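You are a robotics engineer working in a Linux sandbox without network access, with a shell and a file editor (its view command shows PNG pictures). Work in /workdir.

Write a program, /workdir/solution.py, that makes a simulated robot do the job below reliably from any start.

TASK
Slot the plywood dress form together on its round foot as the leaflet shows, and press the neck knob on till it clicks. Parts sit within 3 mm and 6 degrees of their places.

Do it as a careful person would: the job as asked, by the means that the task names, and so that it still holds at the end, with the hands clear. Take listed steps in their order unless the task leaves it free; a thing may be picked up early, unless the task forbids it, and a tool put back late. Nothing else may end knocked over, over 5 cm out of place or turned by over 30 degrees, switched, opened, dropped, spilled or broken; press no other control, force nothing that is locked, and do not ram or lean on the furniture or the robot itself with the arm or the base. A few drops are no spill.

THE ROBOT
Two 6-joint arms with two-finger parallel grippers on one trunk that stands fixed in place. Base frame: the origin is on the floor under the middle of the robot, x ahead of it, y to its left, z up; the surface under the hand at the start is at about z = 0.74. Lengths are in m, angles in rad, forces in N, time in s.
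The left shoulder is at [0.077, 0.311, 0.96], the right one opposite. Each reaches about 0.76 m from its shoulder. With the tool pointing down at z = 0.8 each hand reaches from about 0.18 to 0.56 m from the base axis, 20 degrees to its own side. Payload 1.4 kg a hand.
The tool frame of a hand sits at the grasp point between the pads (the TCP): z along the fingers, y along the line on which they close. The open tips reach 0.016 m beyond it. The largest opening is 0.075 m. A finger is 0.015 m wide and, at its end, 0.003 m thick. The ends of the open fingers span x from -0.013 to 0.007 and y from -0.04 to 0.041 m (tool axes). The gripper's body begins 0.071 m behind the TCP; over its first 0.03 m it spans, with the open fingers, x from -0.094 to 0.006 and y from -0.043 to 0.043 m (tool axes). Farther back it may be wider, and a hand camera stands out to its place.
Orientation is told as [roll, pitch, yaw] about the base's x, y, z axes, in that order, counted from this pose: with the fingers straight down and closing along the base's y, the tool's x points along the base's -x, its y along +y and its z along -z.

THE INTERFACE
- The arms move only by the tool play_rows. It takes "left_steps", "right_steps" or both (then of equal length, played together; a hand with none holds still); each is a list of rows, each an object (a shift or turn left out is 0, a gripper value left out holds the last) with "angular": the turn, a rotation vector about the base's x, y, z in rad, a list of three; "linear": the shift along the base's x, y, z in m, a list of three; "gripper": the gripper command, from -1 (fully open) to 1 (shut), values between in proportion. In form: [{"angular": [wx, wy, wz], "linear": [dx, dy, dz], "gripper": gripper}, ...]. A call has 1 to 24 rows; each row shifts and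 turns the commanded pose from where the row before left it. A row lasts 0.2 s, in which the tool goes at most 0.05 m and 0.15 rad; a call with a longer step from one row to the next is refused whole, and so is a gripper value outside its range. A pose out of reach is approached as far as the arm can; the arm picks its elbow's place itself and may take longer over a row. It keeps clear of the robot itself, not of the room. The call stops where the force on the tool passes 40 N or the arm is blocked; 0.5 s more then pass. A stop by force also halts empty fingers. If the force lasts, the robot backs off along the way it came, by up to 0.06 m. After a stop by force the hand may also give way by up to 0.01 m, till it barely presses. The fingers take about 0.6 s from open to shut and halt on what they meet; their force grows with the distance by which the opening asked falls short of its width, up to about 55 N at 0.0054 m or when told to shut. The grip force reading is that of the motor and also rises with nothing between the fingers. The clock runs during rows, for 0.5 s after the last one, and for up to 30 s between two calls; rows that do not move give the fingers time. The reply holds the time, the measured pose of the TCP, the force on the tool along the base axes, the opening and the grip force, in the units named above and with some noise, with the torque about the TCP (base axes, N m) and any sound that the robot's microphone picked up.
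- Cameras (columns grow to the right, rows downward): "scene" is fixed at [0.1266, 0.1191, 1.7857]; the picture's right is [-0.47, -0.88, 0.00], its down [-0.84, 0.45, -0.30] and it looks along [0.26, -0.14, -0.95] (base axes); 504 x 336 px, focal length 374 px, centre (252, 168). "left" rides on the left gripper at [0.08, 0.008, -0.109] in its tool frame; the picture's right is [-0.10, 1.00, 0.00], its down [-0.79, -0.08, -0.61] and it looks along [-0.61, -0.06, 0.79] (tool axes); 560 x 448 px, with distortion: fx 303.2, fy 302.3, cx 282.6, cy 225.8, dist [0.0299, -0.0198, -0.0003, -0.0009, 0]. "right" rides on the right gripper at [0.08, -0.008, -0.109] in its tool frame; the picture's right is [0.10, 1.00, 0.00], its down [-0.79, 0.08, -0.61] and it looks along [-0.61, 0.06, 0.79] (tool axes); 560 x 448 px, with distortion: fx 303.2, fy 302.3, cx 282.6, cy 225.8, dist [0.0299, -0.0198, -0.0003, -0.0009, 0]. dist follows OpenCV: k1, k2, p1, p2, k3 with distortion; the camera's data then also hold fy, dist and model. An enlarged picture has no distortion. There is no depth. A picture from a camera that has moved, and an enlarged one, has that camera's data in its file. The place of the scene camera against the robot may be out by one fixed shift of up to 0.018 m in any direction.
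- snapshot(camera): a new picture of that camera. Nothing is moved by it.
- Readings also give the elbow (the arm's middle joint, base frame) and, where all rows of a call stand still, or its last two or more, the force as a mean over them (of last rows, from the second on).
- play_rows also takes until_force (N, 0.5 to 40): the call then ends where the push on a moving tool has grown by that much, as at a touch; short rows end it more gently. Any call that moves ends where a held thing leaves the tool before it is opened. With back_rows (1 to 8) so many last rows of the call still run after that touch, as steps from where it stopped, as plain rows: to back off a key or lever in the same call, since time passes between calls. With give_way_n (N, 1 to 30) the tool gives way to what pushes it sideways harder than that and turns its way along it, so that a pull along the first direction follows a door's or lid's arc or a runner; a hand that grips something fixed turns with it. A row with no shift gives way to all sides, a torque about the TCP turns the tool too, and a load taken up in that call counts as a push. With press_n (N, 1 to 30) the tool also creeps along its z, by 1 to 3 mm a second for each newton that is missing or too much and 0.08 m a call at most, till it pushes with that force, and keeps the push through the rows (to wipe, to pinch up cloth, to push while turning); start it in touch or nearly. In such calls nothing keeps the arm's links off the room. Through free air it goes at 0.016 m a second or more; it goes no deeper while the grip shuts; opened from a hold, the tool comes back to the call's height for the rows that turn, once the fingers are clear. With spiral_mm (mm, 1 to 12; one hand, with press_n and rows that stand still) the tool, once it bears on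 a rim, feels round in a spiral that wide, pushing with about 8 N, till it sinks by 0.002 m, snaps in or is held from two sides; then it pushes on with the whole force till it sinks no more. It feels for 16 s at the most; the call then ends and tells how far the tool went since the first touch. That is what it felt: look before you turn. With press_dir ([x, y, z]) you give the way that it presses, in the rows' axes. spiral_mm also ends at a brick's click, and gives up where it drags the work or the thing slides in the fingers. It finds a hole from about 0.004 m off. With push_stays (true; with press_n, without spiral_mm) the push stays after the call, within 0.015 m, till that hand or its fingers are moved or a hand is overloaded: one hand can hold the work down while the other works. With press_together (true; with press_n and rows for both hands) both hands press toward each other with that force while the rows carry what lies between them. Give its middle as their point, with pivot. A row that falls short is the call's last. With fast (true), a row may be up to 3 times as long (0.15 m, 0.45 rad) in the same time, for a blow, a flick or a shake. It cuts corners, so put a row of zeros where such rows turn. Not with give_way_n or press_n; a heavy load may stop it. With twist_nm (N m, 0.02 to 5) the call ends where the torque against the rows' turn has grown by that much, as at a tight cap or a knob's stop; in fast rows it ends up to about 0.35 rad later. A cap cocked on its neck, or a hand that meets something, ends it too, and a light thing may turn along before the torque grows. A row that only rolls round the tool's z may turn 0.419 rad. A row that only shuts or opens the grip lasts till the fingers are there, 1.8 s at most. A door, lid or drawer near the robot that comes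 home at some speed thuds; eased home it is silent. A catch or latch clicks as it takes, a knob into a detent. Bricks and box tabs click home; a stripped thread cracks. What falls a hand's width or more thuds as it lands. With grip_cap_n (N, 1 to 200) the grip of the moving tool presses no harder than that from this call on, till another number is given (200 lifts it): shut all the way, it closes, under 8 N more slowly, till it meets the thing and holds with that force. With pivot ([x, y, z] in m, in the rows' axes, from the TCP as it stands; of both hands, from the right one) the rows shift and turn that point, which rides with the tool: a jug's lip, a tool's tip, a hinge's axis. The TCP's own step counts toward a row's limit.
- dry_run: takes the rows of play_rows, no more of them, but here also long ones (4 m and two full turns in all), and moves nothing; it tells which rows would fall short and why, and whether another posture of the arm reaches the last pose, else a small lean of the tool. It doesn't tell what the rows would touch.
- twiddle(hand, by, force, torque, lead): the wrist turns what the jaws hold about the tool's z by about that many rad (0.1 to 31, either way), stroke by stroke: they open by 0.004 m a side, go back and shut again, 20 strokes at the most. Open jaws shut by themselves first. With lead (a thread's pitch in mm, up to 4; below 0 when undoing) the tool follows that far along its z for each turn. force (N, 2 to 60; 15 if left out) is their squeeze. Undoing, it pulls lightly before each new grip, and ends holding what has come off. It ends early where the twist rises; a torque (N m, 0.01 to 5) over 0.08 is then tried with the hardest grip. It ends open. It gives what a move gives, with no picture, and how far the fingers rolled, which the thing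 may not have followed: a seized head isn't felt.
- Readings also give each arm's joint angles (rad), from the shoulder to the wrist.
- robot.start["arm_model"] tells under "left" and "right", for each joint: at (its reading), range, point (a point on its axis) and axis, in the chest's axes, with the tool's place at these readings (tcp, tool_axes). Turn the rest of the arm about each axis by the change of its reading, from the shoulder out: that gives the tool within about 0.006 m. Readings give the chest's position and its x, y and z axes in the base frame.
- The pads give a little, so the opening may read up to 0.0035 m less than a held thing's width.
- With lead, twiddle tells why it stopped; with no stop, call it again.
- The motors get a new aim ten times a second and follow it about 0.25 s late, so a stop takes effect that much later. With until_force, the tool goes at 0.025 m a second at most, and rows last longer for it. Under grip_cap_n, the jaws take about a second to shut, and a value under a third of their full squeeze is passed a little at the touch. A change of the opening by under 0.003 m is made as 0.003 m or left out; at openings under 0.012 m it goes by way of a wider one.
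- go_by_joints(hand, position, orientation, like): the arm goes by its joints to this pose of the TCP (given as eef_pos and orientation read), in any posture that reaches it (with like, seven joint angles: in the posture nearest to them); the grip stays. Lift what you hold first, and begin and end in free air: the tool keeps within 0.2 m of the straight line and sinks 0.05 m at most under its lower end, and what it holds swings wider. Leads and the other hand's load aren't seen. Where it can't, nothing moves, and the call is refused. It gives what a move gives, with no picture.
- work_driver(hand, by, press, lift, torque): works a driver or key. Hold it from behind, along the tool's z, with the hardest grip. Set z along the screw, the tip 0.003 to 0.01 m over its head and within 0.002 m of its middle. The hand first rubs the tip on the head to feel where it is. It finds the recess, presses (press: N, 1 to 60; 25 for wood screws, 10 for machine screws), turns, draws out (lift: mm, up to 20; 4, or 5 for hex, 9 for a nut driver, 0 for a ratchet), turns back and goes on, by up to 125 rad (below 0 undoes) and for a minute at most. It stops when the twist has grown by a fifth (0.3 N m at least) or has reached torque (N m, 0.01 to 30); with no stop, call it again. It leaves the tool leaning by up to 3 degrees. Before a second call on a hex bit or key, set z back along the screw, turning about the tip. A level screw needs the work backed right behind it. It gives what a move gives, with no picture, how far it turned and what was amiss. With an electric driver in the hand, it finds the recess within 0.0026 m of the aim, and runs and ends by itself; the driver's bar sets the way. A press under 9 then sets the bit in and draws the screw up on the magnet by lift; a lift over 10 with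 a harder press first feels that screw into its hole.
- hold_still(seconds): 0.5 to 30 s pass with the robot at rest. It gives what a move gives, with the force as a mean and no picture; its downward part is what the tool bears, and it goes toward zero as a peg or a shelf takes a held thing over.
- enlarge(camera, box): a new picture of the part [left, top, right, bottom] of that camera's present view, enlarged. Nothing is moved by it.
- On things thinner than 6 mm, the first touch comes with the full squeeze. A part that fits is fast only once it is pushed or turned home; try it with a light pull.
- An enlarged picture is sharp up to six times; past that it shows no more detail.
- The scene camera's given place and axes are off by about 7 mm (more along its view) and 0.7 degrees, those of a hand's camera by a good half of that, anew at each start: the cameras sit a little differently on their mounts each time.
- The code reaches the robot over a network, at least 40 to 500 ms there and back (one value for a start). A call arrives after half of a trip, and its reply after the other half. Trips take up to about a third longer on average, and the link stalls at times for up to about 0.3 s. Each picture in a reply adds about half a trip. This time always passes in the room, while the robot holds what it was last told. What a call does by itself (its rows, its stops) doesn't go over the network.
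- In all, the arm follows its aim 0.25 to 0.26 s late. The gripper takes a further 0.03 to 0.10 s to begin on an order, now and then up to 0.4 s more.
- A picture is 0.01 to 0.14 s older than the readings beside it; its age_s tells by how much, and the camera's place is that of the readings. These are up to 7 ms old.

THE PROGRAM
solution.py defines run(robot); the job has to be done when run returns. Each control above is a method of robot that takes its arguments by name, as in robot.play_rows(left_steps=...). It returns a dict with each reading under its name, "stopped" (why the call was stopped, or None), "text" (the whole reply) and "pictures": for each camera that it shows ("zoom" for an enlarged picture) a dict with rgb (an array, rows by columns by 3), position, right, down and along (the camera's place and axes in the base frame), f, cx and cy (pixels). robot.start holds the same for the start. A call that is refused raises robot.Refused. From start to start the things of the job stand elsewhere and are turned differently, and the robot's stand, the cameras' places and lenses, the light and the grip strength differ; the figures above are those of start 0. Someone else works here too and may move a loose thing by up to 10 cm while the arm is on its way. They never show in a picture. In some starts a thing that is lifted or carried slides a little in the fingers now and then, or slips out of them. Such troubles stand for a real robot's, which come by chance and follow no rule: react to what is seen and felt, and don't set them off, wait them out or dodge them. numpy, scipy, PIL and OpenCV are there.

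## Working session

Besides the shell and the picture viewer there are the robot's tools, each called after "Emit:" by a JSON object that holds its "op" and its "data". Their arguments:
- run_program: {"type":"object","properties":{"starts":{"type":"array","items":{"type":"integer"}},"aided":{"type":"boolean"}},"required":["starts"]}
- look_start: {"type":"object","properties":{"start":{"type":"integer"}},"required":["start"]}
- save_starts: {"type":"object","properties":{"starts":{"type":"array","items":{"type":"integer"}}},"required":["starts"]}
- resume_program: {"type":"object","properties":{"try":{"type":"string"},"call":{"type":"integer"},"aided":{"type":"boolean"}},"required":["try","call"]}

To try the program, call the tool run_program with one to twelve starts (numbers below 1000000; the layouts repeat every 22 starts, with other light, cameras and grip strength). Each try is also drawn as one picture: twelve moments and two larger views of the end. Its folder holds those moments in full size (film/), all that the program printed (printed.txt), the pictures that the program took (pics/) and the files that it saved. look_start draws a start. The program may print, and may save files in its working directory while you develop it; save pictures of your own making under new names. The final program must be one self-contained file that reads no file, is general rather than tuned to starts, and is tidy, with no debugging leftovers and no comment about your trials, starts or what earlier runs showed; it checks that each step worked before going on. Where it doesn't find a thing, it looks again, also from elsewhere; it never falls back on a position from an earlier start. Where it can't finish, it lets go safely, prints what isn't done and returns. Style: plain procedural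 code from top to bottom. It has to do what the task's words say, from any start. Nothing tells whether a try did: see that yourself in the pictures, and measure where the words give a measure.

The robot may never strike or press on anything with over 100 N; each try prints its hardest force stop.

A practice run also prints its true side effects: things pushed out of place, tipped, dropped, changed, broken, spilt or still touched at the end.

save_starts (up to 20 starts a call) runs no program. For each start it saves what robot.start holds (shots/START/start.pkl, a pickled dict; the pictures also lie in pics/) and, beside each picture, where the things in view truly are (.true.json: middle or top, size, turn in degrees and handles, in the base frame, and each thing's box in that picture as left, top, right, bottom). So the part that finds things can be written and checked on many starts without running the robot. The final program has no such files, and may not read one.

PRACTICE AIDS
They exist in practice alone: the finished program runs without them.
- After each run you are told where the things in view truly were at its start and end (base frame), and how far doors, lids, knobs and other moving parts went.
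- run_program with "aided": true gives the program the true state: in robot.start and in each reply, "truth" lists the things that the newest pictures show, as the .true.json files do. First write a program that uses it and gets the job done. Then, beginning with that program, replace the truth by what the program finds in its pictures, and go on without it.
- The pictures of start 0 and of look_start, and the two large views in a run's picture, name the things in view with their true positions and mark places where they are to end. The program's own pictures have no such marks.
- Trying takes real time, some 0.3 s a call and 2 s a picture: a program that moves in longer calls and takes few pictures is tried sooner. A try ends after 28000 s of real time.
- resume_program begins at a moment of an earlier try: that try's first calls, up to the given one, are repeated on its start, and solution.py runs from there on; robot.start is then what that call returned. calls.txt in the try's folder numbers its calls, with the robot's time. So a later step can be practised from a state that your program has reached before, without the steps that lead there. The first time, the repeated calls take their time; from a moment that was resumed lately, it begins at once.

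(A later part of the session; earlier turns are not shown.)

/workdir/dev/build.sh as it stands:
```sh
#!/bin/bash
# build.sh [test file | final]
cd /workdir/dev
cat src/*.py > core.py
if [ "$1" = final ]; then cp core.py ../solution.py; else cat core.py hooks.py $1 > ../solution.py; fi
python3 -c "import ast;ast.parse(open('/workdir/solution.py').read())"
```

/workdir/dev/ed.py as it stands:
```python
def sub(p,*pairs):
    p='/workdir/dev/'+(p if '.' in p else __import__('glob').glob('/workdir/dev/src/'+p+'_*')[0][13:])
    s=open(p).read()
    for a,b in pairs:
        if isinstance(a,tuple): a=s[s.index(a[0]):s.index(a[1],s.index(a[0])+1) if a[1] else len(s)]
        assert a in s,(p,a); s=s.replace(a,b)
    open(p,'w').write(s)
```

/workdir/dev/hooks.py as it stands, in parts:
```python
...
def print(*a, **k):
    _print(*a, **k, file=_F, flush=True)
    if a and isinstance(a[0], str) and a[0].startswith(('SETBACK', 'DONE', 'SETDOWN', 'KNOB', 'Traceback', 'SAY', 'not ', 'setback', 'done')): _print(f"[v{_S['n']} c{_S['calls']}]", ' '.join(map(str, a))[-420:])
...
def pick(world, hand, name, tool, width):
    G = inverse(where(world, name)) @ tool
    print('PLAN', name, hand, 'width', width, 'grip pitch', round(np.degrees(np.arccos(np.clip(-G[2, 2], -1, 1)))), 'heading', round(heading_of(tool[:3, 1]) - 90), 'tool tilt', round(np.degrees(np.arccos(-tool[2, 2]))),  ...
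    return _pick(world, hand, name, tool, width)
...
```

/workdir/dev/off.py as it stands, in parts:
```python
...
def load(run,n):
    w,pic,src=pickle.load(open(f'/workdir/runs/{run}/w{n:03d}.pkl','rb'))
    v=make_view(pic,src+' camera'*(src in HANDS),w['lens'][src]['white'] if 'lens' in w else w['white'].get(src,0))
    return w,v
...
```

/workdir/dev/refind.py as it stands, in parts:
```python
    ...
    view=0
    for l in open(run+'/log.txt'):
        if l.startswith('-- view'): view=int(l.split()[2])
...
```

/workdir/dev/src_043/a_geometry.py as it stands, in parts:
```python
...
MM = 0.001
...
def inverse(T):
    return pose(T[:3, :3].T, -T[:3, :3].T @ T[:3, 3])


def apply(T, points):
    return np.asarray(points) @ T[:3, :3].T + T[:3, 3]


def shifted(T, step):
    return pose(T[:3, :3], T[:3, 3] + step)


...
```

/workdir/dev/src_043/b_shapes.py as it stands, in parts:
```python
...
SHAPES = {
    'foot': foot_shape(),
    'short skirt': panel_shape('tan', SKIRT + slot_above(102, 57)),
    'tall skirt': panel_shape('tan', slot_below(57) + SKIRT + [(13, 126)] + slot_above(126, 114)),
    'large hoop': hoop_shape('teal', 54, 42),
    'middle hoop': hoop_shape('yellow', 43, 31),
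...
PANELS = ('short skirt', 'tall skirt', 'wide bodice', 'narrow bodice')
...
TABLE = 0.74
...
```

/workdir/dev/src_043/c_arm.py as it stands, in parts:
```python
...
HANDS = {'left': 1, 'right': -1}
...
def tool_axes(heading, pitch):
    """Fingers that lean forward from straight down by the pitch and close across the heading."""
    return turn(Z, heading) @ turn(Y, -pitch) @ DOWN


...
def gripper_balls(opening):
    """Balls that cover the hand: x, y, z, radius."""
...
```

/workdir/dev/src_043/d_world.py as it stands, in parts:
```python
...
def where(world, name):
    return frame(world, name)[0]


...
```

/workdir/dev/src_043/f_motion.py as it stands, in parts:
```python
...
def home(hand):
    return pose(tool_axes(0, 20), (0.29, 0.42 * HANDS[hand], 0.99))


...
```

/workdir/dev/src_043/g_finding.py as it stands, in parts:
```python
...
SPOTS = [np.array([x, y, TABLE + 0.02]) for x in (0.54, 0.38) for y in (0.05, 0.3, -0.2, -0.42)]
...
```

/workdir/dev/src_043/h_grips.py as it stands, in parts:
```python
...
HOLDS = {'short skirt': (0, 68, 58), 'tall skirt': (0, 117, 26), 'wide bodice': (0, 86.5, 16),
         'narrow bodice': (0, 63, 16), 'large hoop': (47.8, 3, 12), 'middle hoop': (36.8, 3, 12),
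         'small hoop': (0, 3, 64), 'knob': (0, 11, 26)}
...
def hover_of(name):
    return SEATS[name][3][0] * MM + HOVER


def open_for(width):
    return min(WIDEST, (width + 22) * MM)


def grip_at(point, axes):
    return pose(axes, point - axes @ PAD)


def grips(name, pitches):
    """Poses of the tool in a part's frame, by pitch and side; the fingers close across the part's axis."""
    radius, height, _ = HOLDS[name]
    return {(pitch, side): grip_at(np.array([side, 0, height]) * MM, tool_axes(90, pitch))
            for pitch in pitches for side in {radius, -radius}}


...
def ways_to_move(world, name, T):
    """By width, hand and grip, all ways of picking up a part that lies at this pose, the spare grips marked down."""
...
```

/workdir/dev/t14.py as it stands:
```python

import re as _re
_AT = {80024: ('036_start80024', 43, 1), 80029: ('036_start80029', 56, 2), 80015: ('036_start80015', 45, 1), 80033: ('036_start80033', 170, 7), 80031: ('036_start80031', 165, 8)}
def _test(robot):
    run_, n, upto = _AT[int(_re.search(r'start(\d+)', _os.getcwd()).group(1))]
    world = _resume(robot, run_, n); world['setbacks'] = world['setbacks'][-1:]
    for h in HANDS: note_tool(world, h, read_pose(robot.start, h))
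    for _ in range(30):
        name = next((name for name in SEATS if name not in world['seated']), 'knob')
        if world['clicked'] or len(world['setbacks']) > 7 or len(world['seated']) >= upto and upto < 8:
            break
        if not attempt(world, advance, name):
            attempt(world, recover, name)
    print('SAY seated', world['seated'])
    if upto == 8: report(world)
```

View /tmp/m.png

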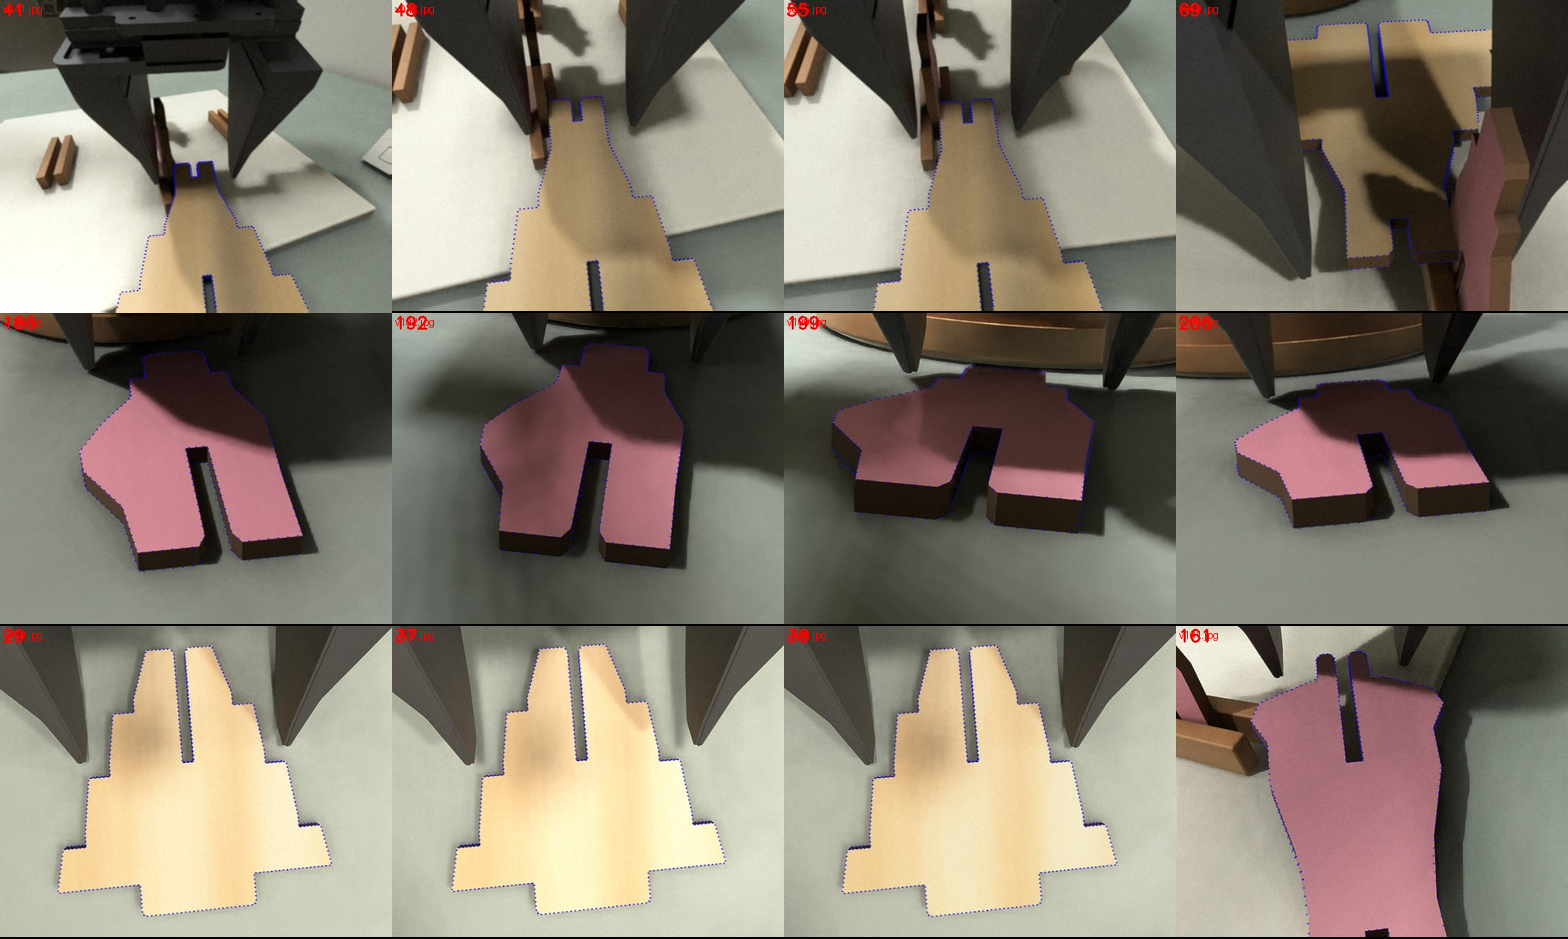

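```bash
cd /workdir/dev; cat > /tmp/o.py <<'EOF'
from off import *
import re
for d in sorted(glob.glob('/workdir/runs/043_*'))+glob.glob('/workdir/runs/039_*')+glob.glob('/workdir/runs/04[12]_*'):
    L=open(d+'/log.txt').read().split('\n'); plan=None; cnt=0; pend=None
    for i,l in enumerate(L):
        if l.startswith('PLAN'): plan=l; cnt=0
        if '5 rows [0. 0. 0.]' in l:
            cnt+=1
            if cnt==4:
                op=float(l.split('open ')[1].split()[0]); lagv=l.split('lag ')[1].split()[0]
                if not L[i+1].startswith('-- view'): continue
                n=int(L[i+1].split()[2])
                nxt=next((x for x in L[i:] if x.startswith(('setback','SETDOWN','LOWER','SAY stopped'))),'')[:34]
                w=pickle.load(open(f'{d}/w{n:03d}.pkl','rb'))[0]; name=' '.join(plan.split()[1:3]); hand=plan.split()[3]
                off=next((x.split('off')[1] for x in L[i+1:i+4] if name in x and 'off' in x),'')
                T=where(w,name); tips=apply(inverse(T)@where(w,hand),np.array([(x,s*op/2/MM,12.5) for s in (1,-1) for x in (-4.8,7.1)])*MM)*1000
                up=np.sign(T[2,1]); lo=[min((tips[k],tips[k+1]),key=lambda t:t[1]*up) for k in (0,2)]
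                print(d[-5:],n,name,plan.split('width ')[1].replace('grip pitch','p').replace('heading','h'),'| op',op,'lag',lagv,'tip over underside',[round(float(t[1]*up+2),1) for t in lo],'at',round(lo[0][2]),'slid',re.sub(' +',' ',off.split(']')[1]) if off else '','|',nxt)
EOF
PYTHONPATH=$PYTHONPATH:/workdir/dev python3 /tmp/o.py | sed 's/tool tilt/tt/; s/part tilt/pt/'
```

```text
80019 77 tall skirt 44 p 70 h 79 tt 8 pt 78 | op 0.043 lag 6 tip over underside [1.0, 1.1] at 7 slid  [ 0.42 -0.14 2.87 | SETDOWN tall skirt [0.35 0.02 0.74
80019 90 tall skirt 26 p 80 h -118 tt 10 pt 90 | op 0.0248 lag 7 tip over underside [2.5, 2.6] at 121 slid  [ 0.44 0.36 -1.42 | LOWER tall skirt True h 119.9 asid
80020 168 narrow bodice 16 p 50 h -41 tt 40 pt 90 | op 0.0146 lag 7 tip over underside [2.2, 2.1] at 59 slid  [ 2.3 -1.75 -1.99 | LOWER narrow bodice True h 79.6 as
80024 37 short skirt 38 p 90 h -10 tt 10 pt 100 | op 0.0376 lag 2 tip over underside [-1.7, -1.6] at 85 slid  [-3.23 0.87 -2.29 | SETDOWN short skirt [0.35 0.1  0.7
80024 44 short skirt 58 p 60 h 62 tt 31 pt 91 | op 0.0372 lag 7 tip over underside [2.3, 2.3] at 68 slid  [ -0.88 -0.41 -18.44 | LOWER short skirt True h 29.2 asid
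80024 175 wide bodice 43 p 100 h 19 tt 20 pt 84 | op 0.0426 lag 6 tip over underside [-0.2, -0.3] at 48 slid  [ 0.18 -0.16 6.18 | SETDOWN wide bodice [0.35 0.14 0.7
80024 182 wide bodice 16 p 95 h 59 tt 5 pt 90 | op 0.0147 lag 6 tip over underside [2.1, 2.0] at 81 slid  [ 0.29 -0.44 -0.45 | LOWER wide bodice True h 42.5 asid
80026 23 short skirt 58 p 90 h -86 tt 7 pt 83 | op 0.0582 lag 9 tip over underside [1.3, 1.5] at 63 slid  [ 1.18 -0.53 -1.08 | SETDOWN short skirt [0.35 0.06 0.7
80026 39 short skirt 58 p 55 h -137 tt 35 pt 90 | op 0.0371 lag 5 tip over underside [2.9, 2.8] at 68 slid  [ 2.84 -0.15 -17.31 | SAY stopped in row 6 (left hand): 
80026 46 short skirt 58 p 60 h -138 tt 30 pt 90 | op 0.0371 lag 3 tip over underside [2.7, 2.6] at 69 slid  [ 2.65 -0.19 -17.52 | SAY stopped in row 3 (left hand): 
80026 53 short skirt 58 p 55 h -137 tt 35 pt 90 | op 0.0371 lag 1 tip over underside [3.5, 2.9] at 71 slid  [ 9.37 0.52 -11.19 | LOWER short skirt True h 31.0 asid
80026 193 narrow bodice 16 p 70 h -251 tt 11 pt 80 | op 0.0147 lag 9 tip over underside [-0.7, -0.5] at 66 slid  [ 3.23 -0.9 -2.29 | LOWER narrow bodice True h 70.2 as
80027 25 short skirt 44 p 90 h 25 tt 14 pt 83 | op 0.043 lag 5 tip over underside [-1.1, -1.2] at 8 slid  [ 1.04 -0.62 1.51 | SETDOWN short skirt [0.35 0.1  0.7
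80027 32 short skirt 58 p 55 h -100 tt 35 pt 90 | op 0.037 lag 7 tip over underside [2.4, 2.5] at 68 slid  [ -0.48 -0.33 -17.33 | SAY stopped in row 20 (left hand):
80027 40 short skirt 58 p 70 h -20 tt 14 pt 84 | op 0.0565 lag 10 tip over underside [0.9, 0.4] at 70 slid  [-0.09 0.76 -8.18 | LOWER short skirt True h 30.2 asid
80027 157 wide bodice 16 p 120 h -3 tt 35 pt 87 | op 0.0147 lag 5 tip over underside [-2.5, -2.5] at 86 slid  [0.03 0.07 0.9  | SETDOWN wide bodice [0.35 0.1  0.7
80027 165 wide bodice 16 p 60 h 39 tt 30 pt 90 | op 0.0145 lag 4 tip over underside [3.1, 3.1] at 88 slid  [-0.4 0.08 -0.07 | LOWER wide bodice True h 41.4 asid
80028 62 tall skirt 26 p 130 h 36 tt 40 pt 90 | op 0.0248 lag 5 tip over underside [1.7, 1.8] at 117 slid  [-1.37 0.1 0.01 | SETDOWN tall skirt [ 0.35 -0.02  0
80028 70 tall skirt 26 p 60 h -80 tt 30 pt 90 | op 0.0248 lag 7 tip over underside [2.5, 2.5] at 119 slid  [ 0.2 -0.32 -0.41 | LOWER tall skirt True h 119.3 asid
80028 221 narrow bodice 27 p 100 h 11 tt 10 pt 90 | op 0.0256 lag 7 tip over underside [1.2, 1.1] at 0 slid  [1.17 0.26 8.39 | SETDOWN narrow bodice [ 0.35 -0.02
80028 228 narrow bodice 16 p 65 h -62 tt 25 pt 90 | op 0.0144 lag 7 tip over underside [2.5, 2.4] at 65 slid  [ 2.12 -0.34 -0.62 | LOWER narrow bodice True h 79.4 as
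80029 42 tall skirt 26 p 50 h -2 tt 40 pt 90 | op 0.0249 lag 4 tip over underside [-7.4, -7.4] at 117 slid  [-0.27 0.83 0.64 | setback: the left hand has no free
80029 126 wide bodice 16 p 80 h 76 tt 3 pt 82 | op 0.0147 lag 8 tip over underside [-0.9, -0.6] at 94 slid  [ 3.84 0.49 -0.83 | LOWER wide bodice True h 41.1 asid
80030 19 short skirt 44 p 100 h 8 tt 22 pt 78 | op 0.0428 lag 8 tip over underside [2.8, 2.7] at 1 slid  [-0.55 -0.71 1.22 | SETDOWN short skirt [0.35 0.06 0.7
80030 26 short skirt 58 p 65 h 39 tt 25 pt 90 | op 0.037 lag 0 tip over underside [2.6, 3.1] at 74 slid  [ -3.86 -0.16 -11.98 | LOWER short skirt True h 32.1 asid
80031 43 tall skirt 44 p 100 h -12 tt 33 pt 68 | op 0.0427 lag 7 tip over underside [3.9, 3.7] at 4 slid  [ 0.93 -0.75 1.08 | SETDOWN tall skirt [0.39 0.1  0.75
80031 50 tall skirt 26 p 60 h -119 tt 33 pt 93 | op 0.025 lag 5 tip over underside [2.7, 2.5] at 119 slid  [ 0.73 0.35 -0.74 | LOWER tall skirt True h 119.9 asid
80031 200 narrow bodice 16 p 95 h 65 tt 5 pt 90 | op 0.0148 lag 8 tip over underside [2.5, 2.6] at 58 slid  [ 0.41 -0.4 0.05 | LOWER narrow bodice True h 87.1 as
80032 24 short skirt 58 p 90 h -24 tt 9 pt 94 | op 0.0587 lag 5 tip over underside [2.3, 2.0] at 61 slid  [ 0.09 0.31 -0.53 | SETDOWN short skirt [0.35 0.02 0.7
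80032 31 short skirt 58 p 55 h -160 tt 35 pt 90 | op 0.037 lag 7 tip over underside [2.3, 2.2] at 69 slid  [ 1.96 -0.22 -15.56 | LOWER short skirt True h 29.9 asid
80033 197 narrow bodice 16 p 60 h -139 tt 30 pt 90 | op 0.0146 lag 4 tip over underside [2.9, 2.8] at 64 slid  [-0.98 -0.49 -0.71 | SETDOWN narrow bodice [0.35 0.02 0
80033 210 narrow bodice 16 p 70 h 41 tt 20 pt 90 | op 0.0146 lag 8 tip over underside [2.2, 2.2] at 64 slid  [ 0.24 0.45 -3.61 | LOWER narrow bodice True h 77.8 as
80024 505 short skirt 58 p 55 h -119 tt 35 pt 90 | op 0.0372 lag 4 tip over underside [2.4, 2.5] at 70 slid  [ -0.1 -0.35 -15.55 | LOWER short skirt True h 29.7 asid
80031 508 narrow bodice 16 p 85 h -3 tt 17 pt 102 | op 0.0148 lag 6 tip over underside [1.9, 2.1] at 65 slid  [-1.59 -0.67 -1.48 | SETDOWN narrow bodice [0.35 0.1  0
80031 515 narrow bodice 16 p 60 h 81 tt 30 pt 90 | op 0.0146 lag 5 tip over underside [2.2, 2.3] at 62 slid  [ 2.24 0.23 -2.82 | LOWER narrow bodice True h 78.4 as
80033 549 narrow bodice 27 p 90 h 23 tt 1 pt 91 | op 0.027 lag 6 tip over underside [1.8, 1.6] at 8 slid  [1.07 0.4 0.31 | SETDOWN narrow bodice [0.39 0.06 0
80033 556 narrow bodice 16 p 55 h -122 tt 36 pt 91 | op 0.0146 lag 8 tip over underside [2.8, 2.7] at 65 slid  [1.58 0.22 0.15 | LOWER narrow bodice True h 85.4 as
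```

```bash
cd /workdir/dev; sed -n 277,291p src/e_vision.py; cat > /tmp/e4.py <<'EOF'
import sys; sys.path.insert(0,'/workdir/dev')
from ed import sub
sub('h', (('def grips(name, pitches):', 'def spare_grips'), '''def grips(name, pitches):
    """Poses of the tool in a part's frame, by pitch and side; the fingers close across the part's axis.

    Fingers that point toward a panel's top take it lower, so that their tips do not pass its end.
    """
    radius, height, _ = HOLDS[name]
    heights = height - np.maximum(np.abs(list(pitches)) - 90, 0) / 5.5 * (name in PANELS)
    return {(pitch, side): grip_at((X * side + Z * level) * MM, tool_axes(90, pitch))
            for pitch, level in zip(pitches, heights) for side in {radius, -radius}}


'''),
 (('def off_the_floor(', 'def ease('), '''def off_the_floor(name, T, G, balls):
    """The tool's pose for a grip on a part, raised till the fingertips just reach the floor or pass over a rail."""
    floor = apply(T, SHAPES[name]['edges'][:, :3])[:, 2].min()
    depth = floor - apply(T @ G, balls[balls[:, 2] > 0, :3])[:, 2].min()
    if floor < TABLE + 0.012:
        return shifted(T @ G, Z * np.clip(depth, 0, 7 * MM))
    return shifted(T @ G, Z * np.clip(depth + 3 * MM, 0, 10 * MM) * (name in PANELS))


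def closing_balls(name, width):
    """The open hand as balls; for a panel, which may lie among others, with the tips' way till they meet it."""
    balls = [gripper_balls(opening) for opening in np.linspace(open_for(width), width * MM, 1 + 2 * (name in PANELS))]
    return np.concatenate([balls[0], *(each[each[:, 2] > -0.01] for each in balls[1:])])


'''),
 ("def ways_to_hold(world, name, poses, choice, opening, lift, hands=HANDS):", "def ways_to_hold(world, name, poses, choice, balls, lift, hands=HANDS):"),
 ("    ways, balls = {}, gripper_balls(opening)\n", "    ways = {}\n"),
 ("grips(name, pitches), open_for(HOLDS[name][2]), 0.04)", "grips(name, pitches), closing_balls(name, HOLDS[name][2]), 0.04)"),
 ("ways_to_hold(world, name, [T], choice, open_for(width), 0.04)", "ways_to_hold(world, name, [T], choice, closing_balls(name, width), 0.04)"),
 ("    return ways_to_hold(world, name, seats, grips(name, pitches), (HOLDS[name][2] + 2) * MM, hover_of(name), hands)",
  "    return ways_to_hold(world, name, seats, grips(name, pitches), holding_balls(name), hover_of(name), hands)"),
 ("def ease(", '''def holding_balls(name):
    return gripper_balls((HOLDS[name][2] + 2) * MM)


def ease('''),
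 ("'narrow bodice': ((3, 27), (48, 24))", "'narrow bodice': ((5, 27), (48, 24))"))
sub('j', ("gripper_balls((HOLDS[name][2] + 2) * MM)", "holding_balls(name)"))
sub('g', ("""# Spots that together show the part of the table within reach.
""", """# Spots that together show the table in front of the robot, and those beside it to which a thing may roll.
"""), ("for y in (0.05, 0.3, -0.2, -0.42)]\n", "for y in (0.05, 0.3, -0.2, -0.42)]\nOUTSKIRTS = [np.array([x, y, TABLE + 0.02]) for x in (0.5, 0.3) for y in (0.55, -0.6)]\n"),
 ("np.mgrid[0.22:0.71:step, -0.6:0.6:step, 0:1]", "np.mgrid[0.2:0.71:step, -0.75:0.72:step, 0:1]"),
 ("sorted(SPOTS, key=lambda spot: np.linalg.norm(spot - near))", "sorted(SPOTS + OUTSKIRTS, key=lambda spot: np.linalg.norm(spot - near))"))
EOF
python3 /tmp/e4.py; grep -n "ways_to_hold(" src/*.py | cut -c1-150; ./build.sh t14.py; cat > /tmp/o.py <<'EOF'
from off import *
for run,n,name in (('043_start80015',20,'short skirt'),('043_start80019',39,'tall skirt'),('043_start80028',184,'narrow bodice'),('043_start80031',34,'tall skirt')):
    w,v=load(run,n); w['misses']=[]
    for h in HANDS: w['told'][h]=home(h)
    t=time.time(); ways=ways_to_move(w,name,where(w,name)); best=sorted(ways,key=lambda k:-ways[k][0])[:5]
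    print(run,len(ways),[(k,round(float(ways[k][0]),2)) for k in best],round(time.time()-t,1))
EOF
PYTHONPATH=$PYTHONPATH:/workdir/dev python3 /tmp/o.py; cd ../runs; grep -E -- '-- view (19) ' 043_start80015/log.txt; grep -E -- '-- view (237) ' 043_start80033/log.txt;  grep -E -- '-- view (3[5-8]) |FOUND tall' 043_start80019/log.txt | cut -c1-60; grep -E -- '-- view (18[0-3]) |FOUND narrow' 043_start80028/log.txt | cut -c1-60
```

```text
def take_view(world, source, points):
    """A picture from the scene camera or a hand's, enlarged so that these points fill it."""
    lens, camera = world['lens'][source], source + ' camera' * (source in HANDS)
    size = lens['size']
    pixels = np.clip(project(lens, apply(inverse(where(world, camera)), points)), 0, size)
    span = size * np.clip((np.ptp(pixels, axis=0) / size).max(), 1 / 4.5, 1)
    corner = np.clip((pixels.min(0) + pixels.max(0) - span) / 2, 0, size - span)
    if span[0] > 0.9 * size[0]:
        picture = world['robot'].snapshot(camera=source)['pictures'][source]
    else:
        box = np.r_[corner, corner + span].tolist()
        picture = world['robot'].enlarge(camera=source, box=box)['pictures']['zoom']
    return make_view(picture, camera, lens['white'])


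src/h_grips.py:125:def ways_to_hold(world, name, poses, choice, balls, lift, hands=HANDS):
src/h_grips.py:148:    return ways_to_hold(world, name, poses, grips(name, pitches), closing_balls(name, HOLDS[name][2]), 0.04)
src/h_grips.py:155:        ways = ways_to_hold(world, name, [T], choice, closing_balls(name, width), 0.04)
src/h_grips.py:161:    return ways_to_hold(world, name, seats, grips(name, pitches), holding_balls(name), hover_of(name), hands)
043_start80015 9 [((58, 'left', (140, 0)), 0.99), ((58, 'left', (135, 0)), 0.98), ((58, 'left', (130, 0)), 0.7), ((58, 'left', (145, 0)), 0.68), ((44, 'left', (110, -1)), 0.57)] 0.3
043_start80019 14 [((44, 'left', (70, -1)), 0.31), ((58, 'left', (80, -1)), 0.27), ((58, 'left', (70, -1)), 0.27), ((58, 'left', (-60, 1)), 0.26), ((58, 'left', (-50, 1)), 0.25)] 0.5
043_start80028 30 [((16, 'right', (125, 0)), 0.81), ((16, 'right', (120, 0)), 0.81), ((16, 'right', (130, 0)), 0.81), ((16, 'right', (135, 0)), 0.81), ((16, 'left', (125, 0)), 0.81)] 0.6
043_start80031 17 [((26, 'left', (60, 0)), 1.0), ((26, 'left', (55, 0)), 1.0), ((26, 'left', (65, 0)), 1.0), ((26, 'left', (50, 0)), 1.0), ((26, 'left', (70, 0)), 1.0)] 0.3
-- view 19 left f=528 call 83 t=212
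-- view 237 left f=527 call 817 t=1417
   FOUND tall skirt [(0.83, 0.96, 1.0), (0.82, 0.96, 1.0), (
-- view 35 left f=829 call 127 t=226
-- view 36 left f=705 call 130 t=228
-- view 37 right f=723 call 137 t=236
-- view 38 left f=518 call 144 t=248
   FOUND tall skirt [(0.93, 0.99, 0.96), (0.93, 0.99, 0.95),
   FOUND tall skirt [(0.89, 0.98, 0.91), (0.44, 0.86, 0.99),
   FOUND tall skirt [(0.91, 0.98, 0.91), (0.9, 0.98, 0.92), 
   FOUND tall skirt [(0.92, 0.98, 0.92), (0.9, 0.98, 0.95), 
   FOUND tall skirt [(0.91, 0.99, 0.91), (0.77, 0.98, 0.94),
   FOUND tall skirt [(0.93, 0.92, 0.85), (0.93, 0.92, 0.85),
   FOUND tall skirt [(0.96, 0.98, 1.0), (0.96, 0.98, 1.0), (
   FOUND narrow bodice [(0.85, 0.99, 1.0), (0.84, 0.99, 1.0)
-- view 180 right f=572 call 627 t=1169
-- view 181 left f=717 call 634 t=1176
-- view 182 right f=739 call 640 t=1185
-- view 183 left f=524 call 647 t=1197
   FOUND narrow bodice [(0.99, 1.0, 1.0), (0.99, 1.0, 1.0), 
   FOUND narrow bodice [(0.95, 0.99, 1.0), (0.95, 0.99, 1.0)
   FOUND narrow bodice [(0.94, 0.99, 1.0), (0.67, 0.96, 1.0)
   FOUND narrow bodice [(0.94, 1.0, 1.0), (0.61, 0.94, 1.0),
   FOUND narrow bodice [(0.96, 1.0, 1.0), (0.62, 0.95, 1.0),
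   FOUND narrow bodice [(0.96, 0.99, 1.0), (0.64, 0.93, 1.0)
```

```bash
cd /workdir/dev; sed -i "s/^_AT = .*/_AT = {80015: ('043_start80015', 19, 1), 80033: ('043_start80033', 237, 8), 80028: ('043_start80028', 183, 7), 80019: ('043_start80019', 38, 2)}/; s/len(world\['setbacks'\]) > 7/len(world['setbacks']) > (2 if upto == 8 else 7)/" t14.py; ./build.sh t14.py; cd ../runs; grep -E '^83 ' 043_start80015/calls.txt; grep -E '^817 ' 043_start80033/calls.txt; grep -E '^647 ' 043_start80028/calls.txt
```

```text
83 163.8 s enlarge
817 1352.8 s enlarge
647 1265.3 s enlarge
```

Emit:
{"op": "resume_program", "data": {"try": "043_start80015", "call": 83}}

```text
start 80015: the program ran to its end; ended at 851 s after 353 calls; force stops 0; side effects: none; picture: runs/044_start80015/film.png
truly, at the start (base frame, m): weighted round foot middle [0.498, 0.057, 0.751], turned 1.0 degrees; short skirt panel middle [0.47, 0.282, 0.799], turned -93.0 degrees; tall skirt panel middle [0.625, 0.272, 0.811], turned -93.0 degrees; wide bodice panel middle [0.553, 0.327, 0.792], turned -93.0 degrees; narrow bodice panel middle [0.547, 0.225, 0.78], turned -93.0 degrees; large hoop middle [0.6, -0.213, 0.758], turned -91.0 degrees; middle hoop middle [0.459, -0.264, 0.758], turned -91.0 degrees; small hoop middle [0.491, -0.137, 0.758], turned -91.0 degrees; neck knob middle [0.564, -0.042, 0.753], turned 168.0 degrees; dress hoop board middle [0.53, -0.202, 0.748], turned -91.0 degrees; dress panel board middle [0.53, 0.278, 0.75], turned -93.0 degrees
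truly, at the end (base frame, m): weighted round foot middle [0.498, 0.057, 0.751], turned 1.0 degrees; short skirt panel middle [0.4, -0.04, 0.746], turned 108.0 degrees; tall skirt panel middle [0.625, 0.272, 0.811], turned -93.0 degrees; wide bodice panel middle [0.553, 0.327, 0.792], turned -93.0 degrees; narrow bodice panel middle [0.547, 0.225, 0.78], turned -93.0 degrees; large hoop middle [0.6, -0.213, 0.758], turned -91.0 degrees; middle hoop middle [0.459, -0.264, 0.758], turned -91.0 degrees; small hoop middle [0.491, -0.137, 0.758], turned -91.0 degrees; neck knob middle [0.355, 0.054, 0.753], turned 143.0 degrees; dress hoop board middle [0.53, -0.203, 0.748], turned -91.0 degrees; dress panel board middle [0.53, 0.278, 0.75], turned -93.0 degrees; cardboard base middle [0.507, -0.443, 0.745], turned 97.0 degrees
[v507 c25] SETDOWN short skirt [0.35 0.14 0.75] 0
[v512 c47] SAY stopped in row 3 (left hand): the held thing left the tool; the commanded pose is now the measured one []
[v512 c50] setback: the fingers did not close on the short skirt as they should
[v518 c89] setback: the fingers did not close on the short skirt as they should
[v528 c139] SETDOWN short skirt [ 0.35 -0.06  0.75] 1
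[v532 c156] SAY stopped in row 4 (right hand): the held thing left the tool; the commanded pose is now the measured one []
[v532 c159] setback: the fingers did not close on the short skirt as they should
[v539 c199] SAY stopped in row 3 (left hand): the held thing left the tool; the commanded pose is now the measured one []
[v539 c200] setback: the fingers did not close on the short skirt as they should
[v549 c244] SAY stopped in row 2 (right hand): the held thing left the tool; the commanded pose is now the measured one []
[v549 c246] SAY stopped in row 2 (right hand): the held thing left the tool; the commanded pose is now the measured one []
[v549 c247] setback: the fingers did not close on the short skirt as they should
[v558 c294] SAY stopped in row 5 (left hand): the held thing left the tool; the commanded pose is now the measured one []
[v558 c296] setback: the fingers did not close on the short skirt as they should
[v565 c332] SAY stopped in row 3 (left hand): the held thing left the tool; the commanded pose is now the measured one []
[v565 c335] setback: the fingers did not close on the short skirt as they should
[v568 c353] SAY seated []
views 568 calls 353 real 377 sim 850.3
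```

Emit:
{"op": "resume_program", "data": {"try": "043_start80033", "call": 817}}

```text
start 80033: the program ran to its end; ended at 1881 s after 352 calls; force stops 0; side effects: none; picture: runs/045_start80033/film.png
truly, at the start (base frame, m): weighted round foot middle [0.586, 0.057, 0.751], turned 4.0 degrees; short skirt panel middle [0.446, 0.296, 0.799], turned -90.0 degrees; tall skirt panel middle [0.601, 0.295, 0.811], turned -90.0 degrees; wide bodice panel middle [0.526, 0.345, 0.792], turned -90.0 degrees; narrow bodice panel middle [0.525, 0.244, 0.78], turned -90.0 degrees; large hoop middle [0.61, -0.215, 0.758], turned -90.0 degrees; middle hoop middle [0.47, -0.267, 0.758], turned -90.0 degrees; small hoop middle [0.5, -0.14, 0.758], turned -90.0 degrees; neck knob middle [0.386, -0.134, 0.757], turned 8.0 degrees; cardboard base middle [0.562, -0.449, 0.745], turned 102.0 degrees; dress panel board middle [0.506, 0.295, 0.75], turned -90.0 degrees; dress hoop board middle [0.54, -0.205, 0.748], turned -90.0 degrees
truly, at the end (base frame, m): weighted round foot middle [0.588, 0.056, 0.751], turned 15.0 degrees; short skirt panel middle [0.588, 0.056, 0.801], turned -76.0 degrees; tall skirt panel middle [0.588, 0.056, 0.813], turned -165.0 degrees; wide bodice panel middle [0.588, 0.056, 0.896], turned -75.0 degrees; narrow bodice panel middle [0.585, 0.055, 0.908], turned 15.0 degrees; large hoop middle [0.588, 0.055, 0.78], turned -22.0 degrees; middle hoop middle [0.588, 0.056, 0.806], turned 71.0 degrees; small hoop middle [0.588, 0.055, 0.83], turned -54.0 degrees; dress hoop board middle [0.54, -0.205, 0.748], turned -90.0 degrees; dress panel board middle [0.505, 0.295, 0.75], turned -90.0 degrees; dress form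 leaflet middle [0.798, 0.15, 0.873], turned -93.0 degrees
[v574 c152] setback: the knob cannot be found
[v656 c323] setback: the knob cannot be found
[v658 c338] SAY seated ['short skirt', 'tall skirt', 'large hoop', 'middle hoop', 'small hoop', 'wide bodice', 'narrow bodice']
[v660 c352] not done: not in its seat: knob
[v660 c352] not done: the knob has not clicked
views 660 calls 352 real 839 sim 1881.2
```

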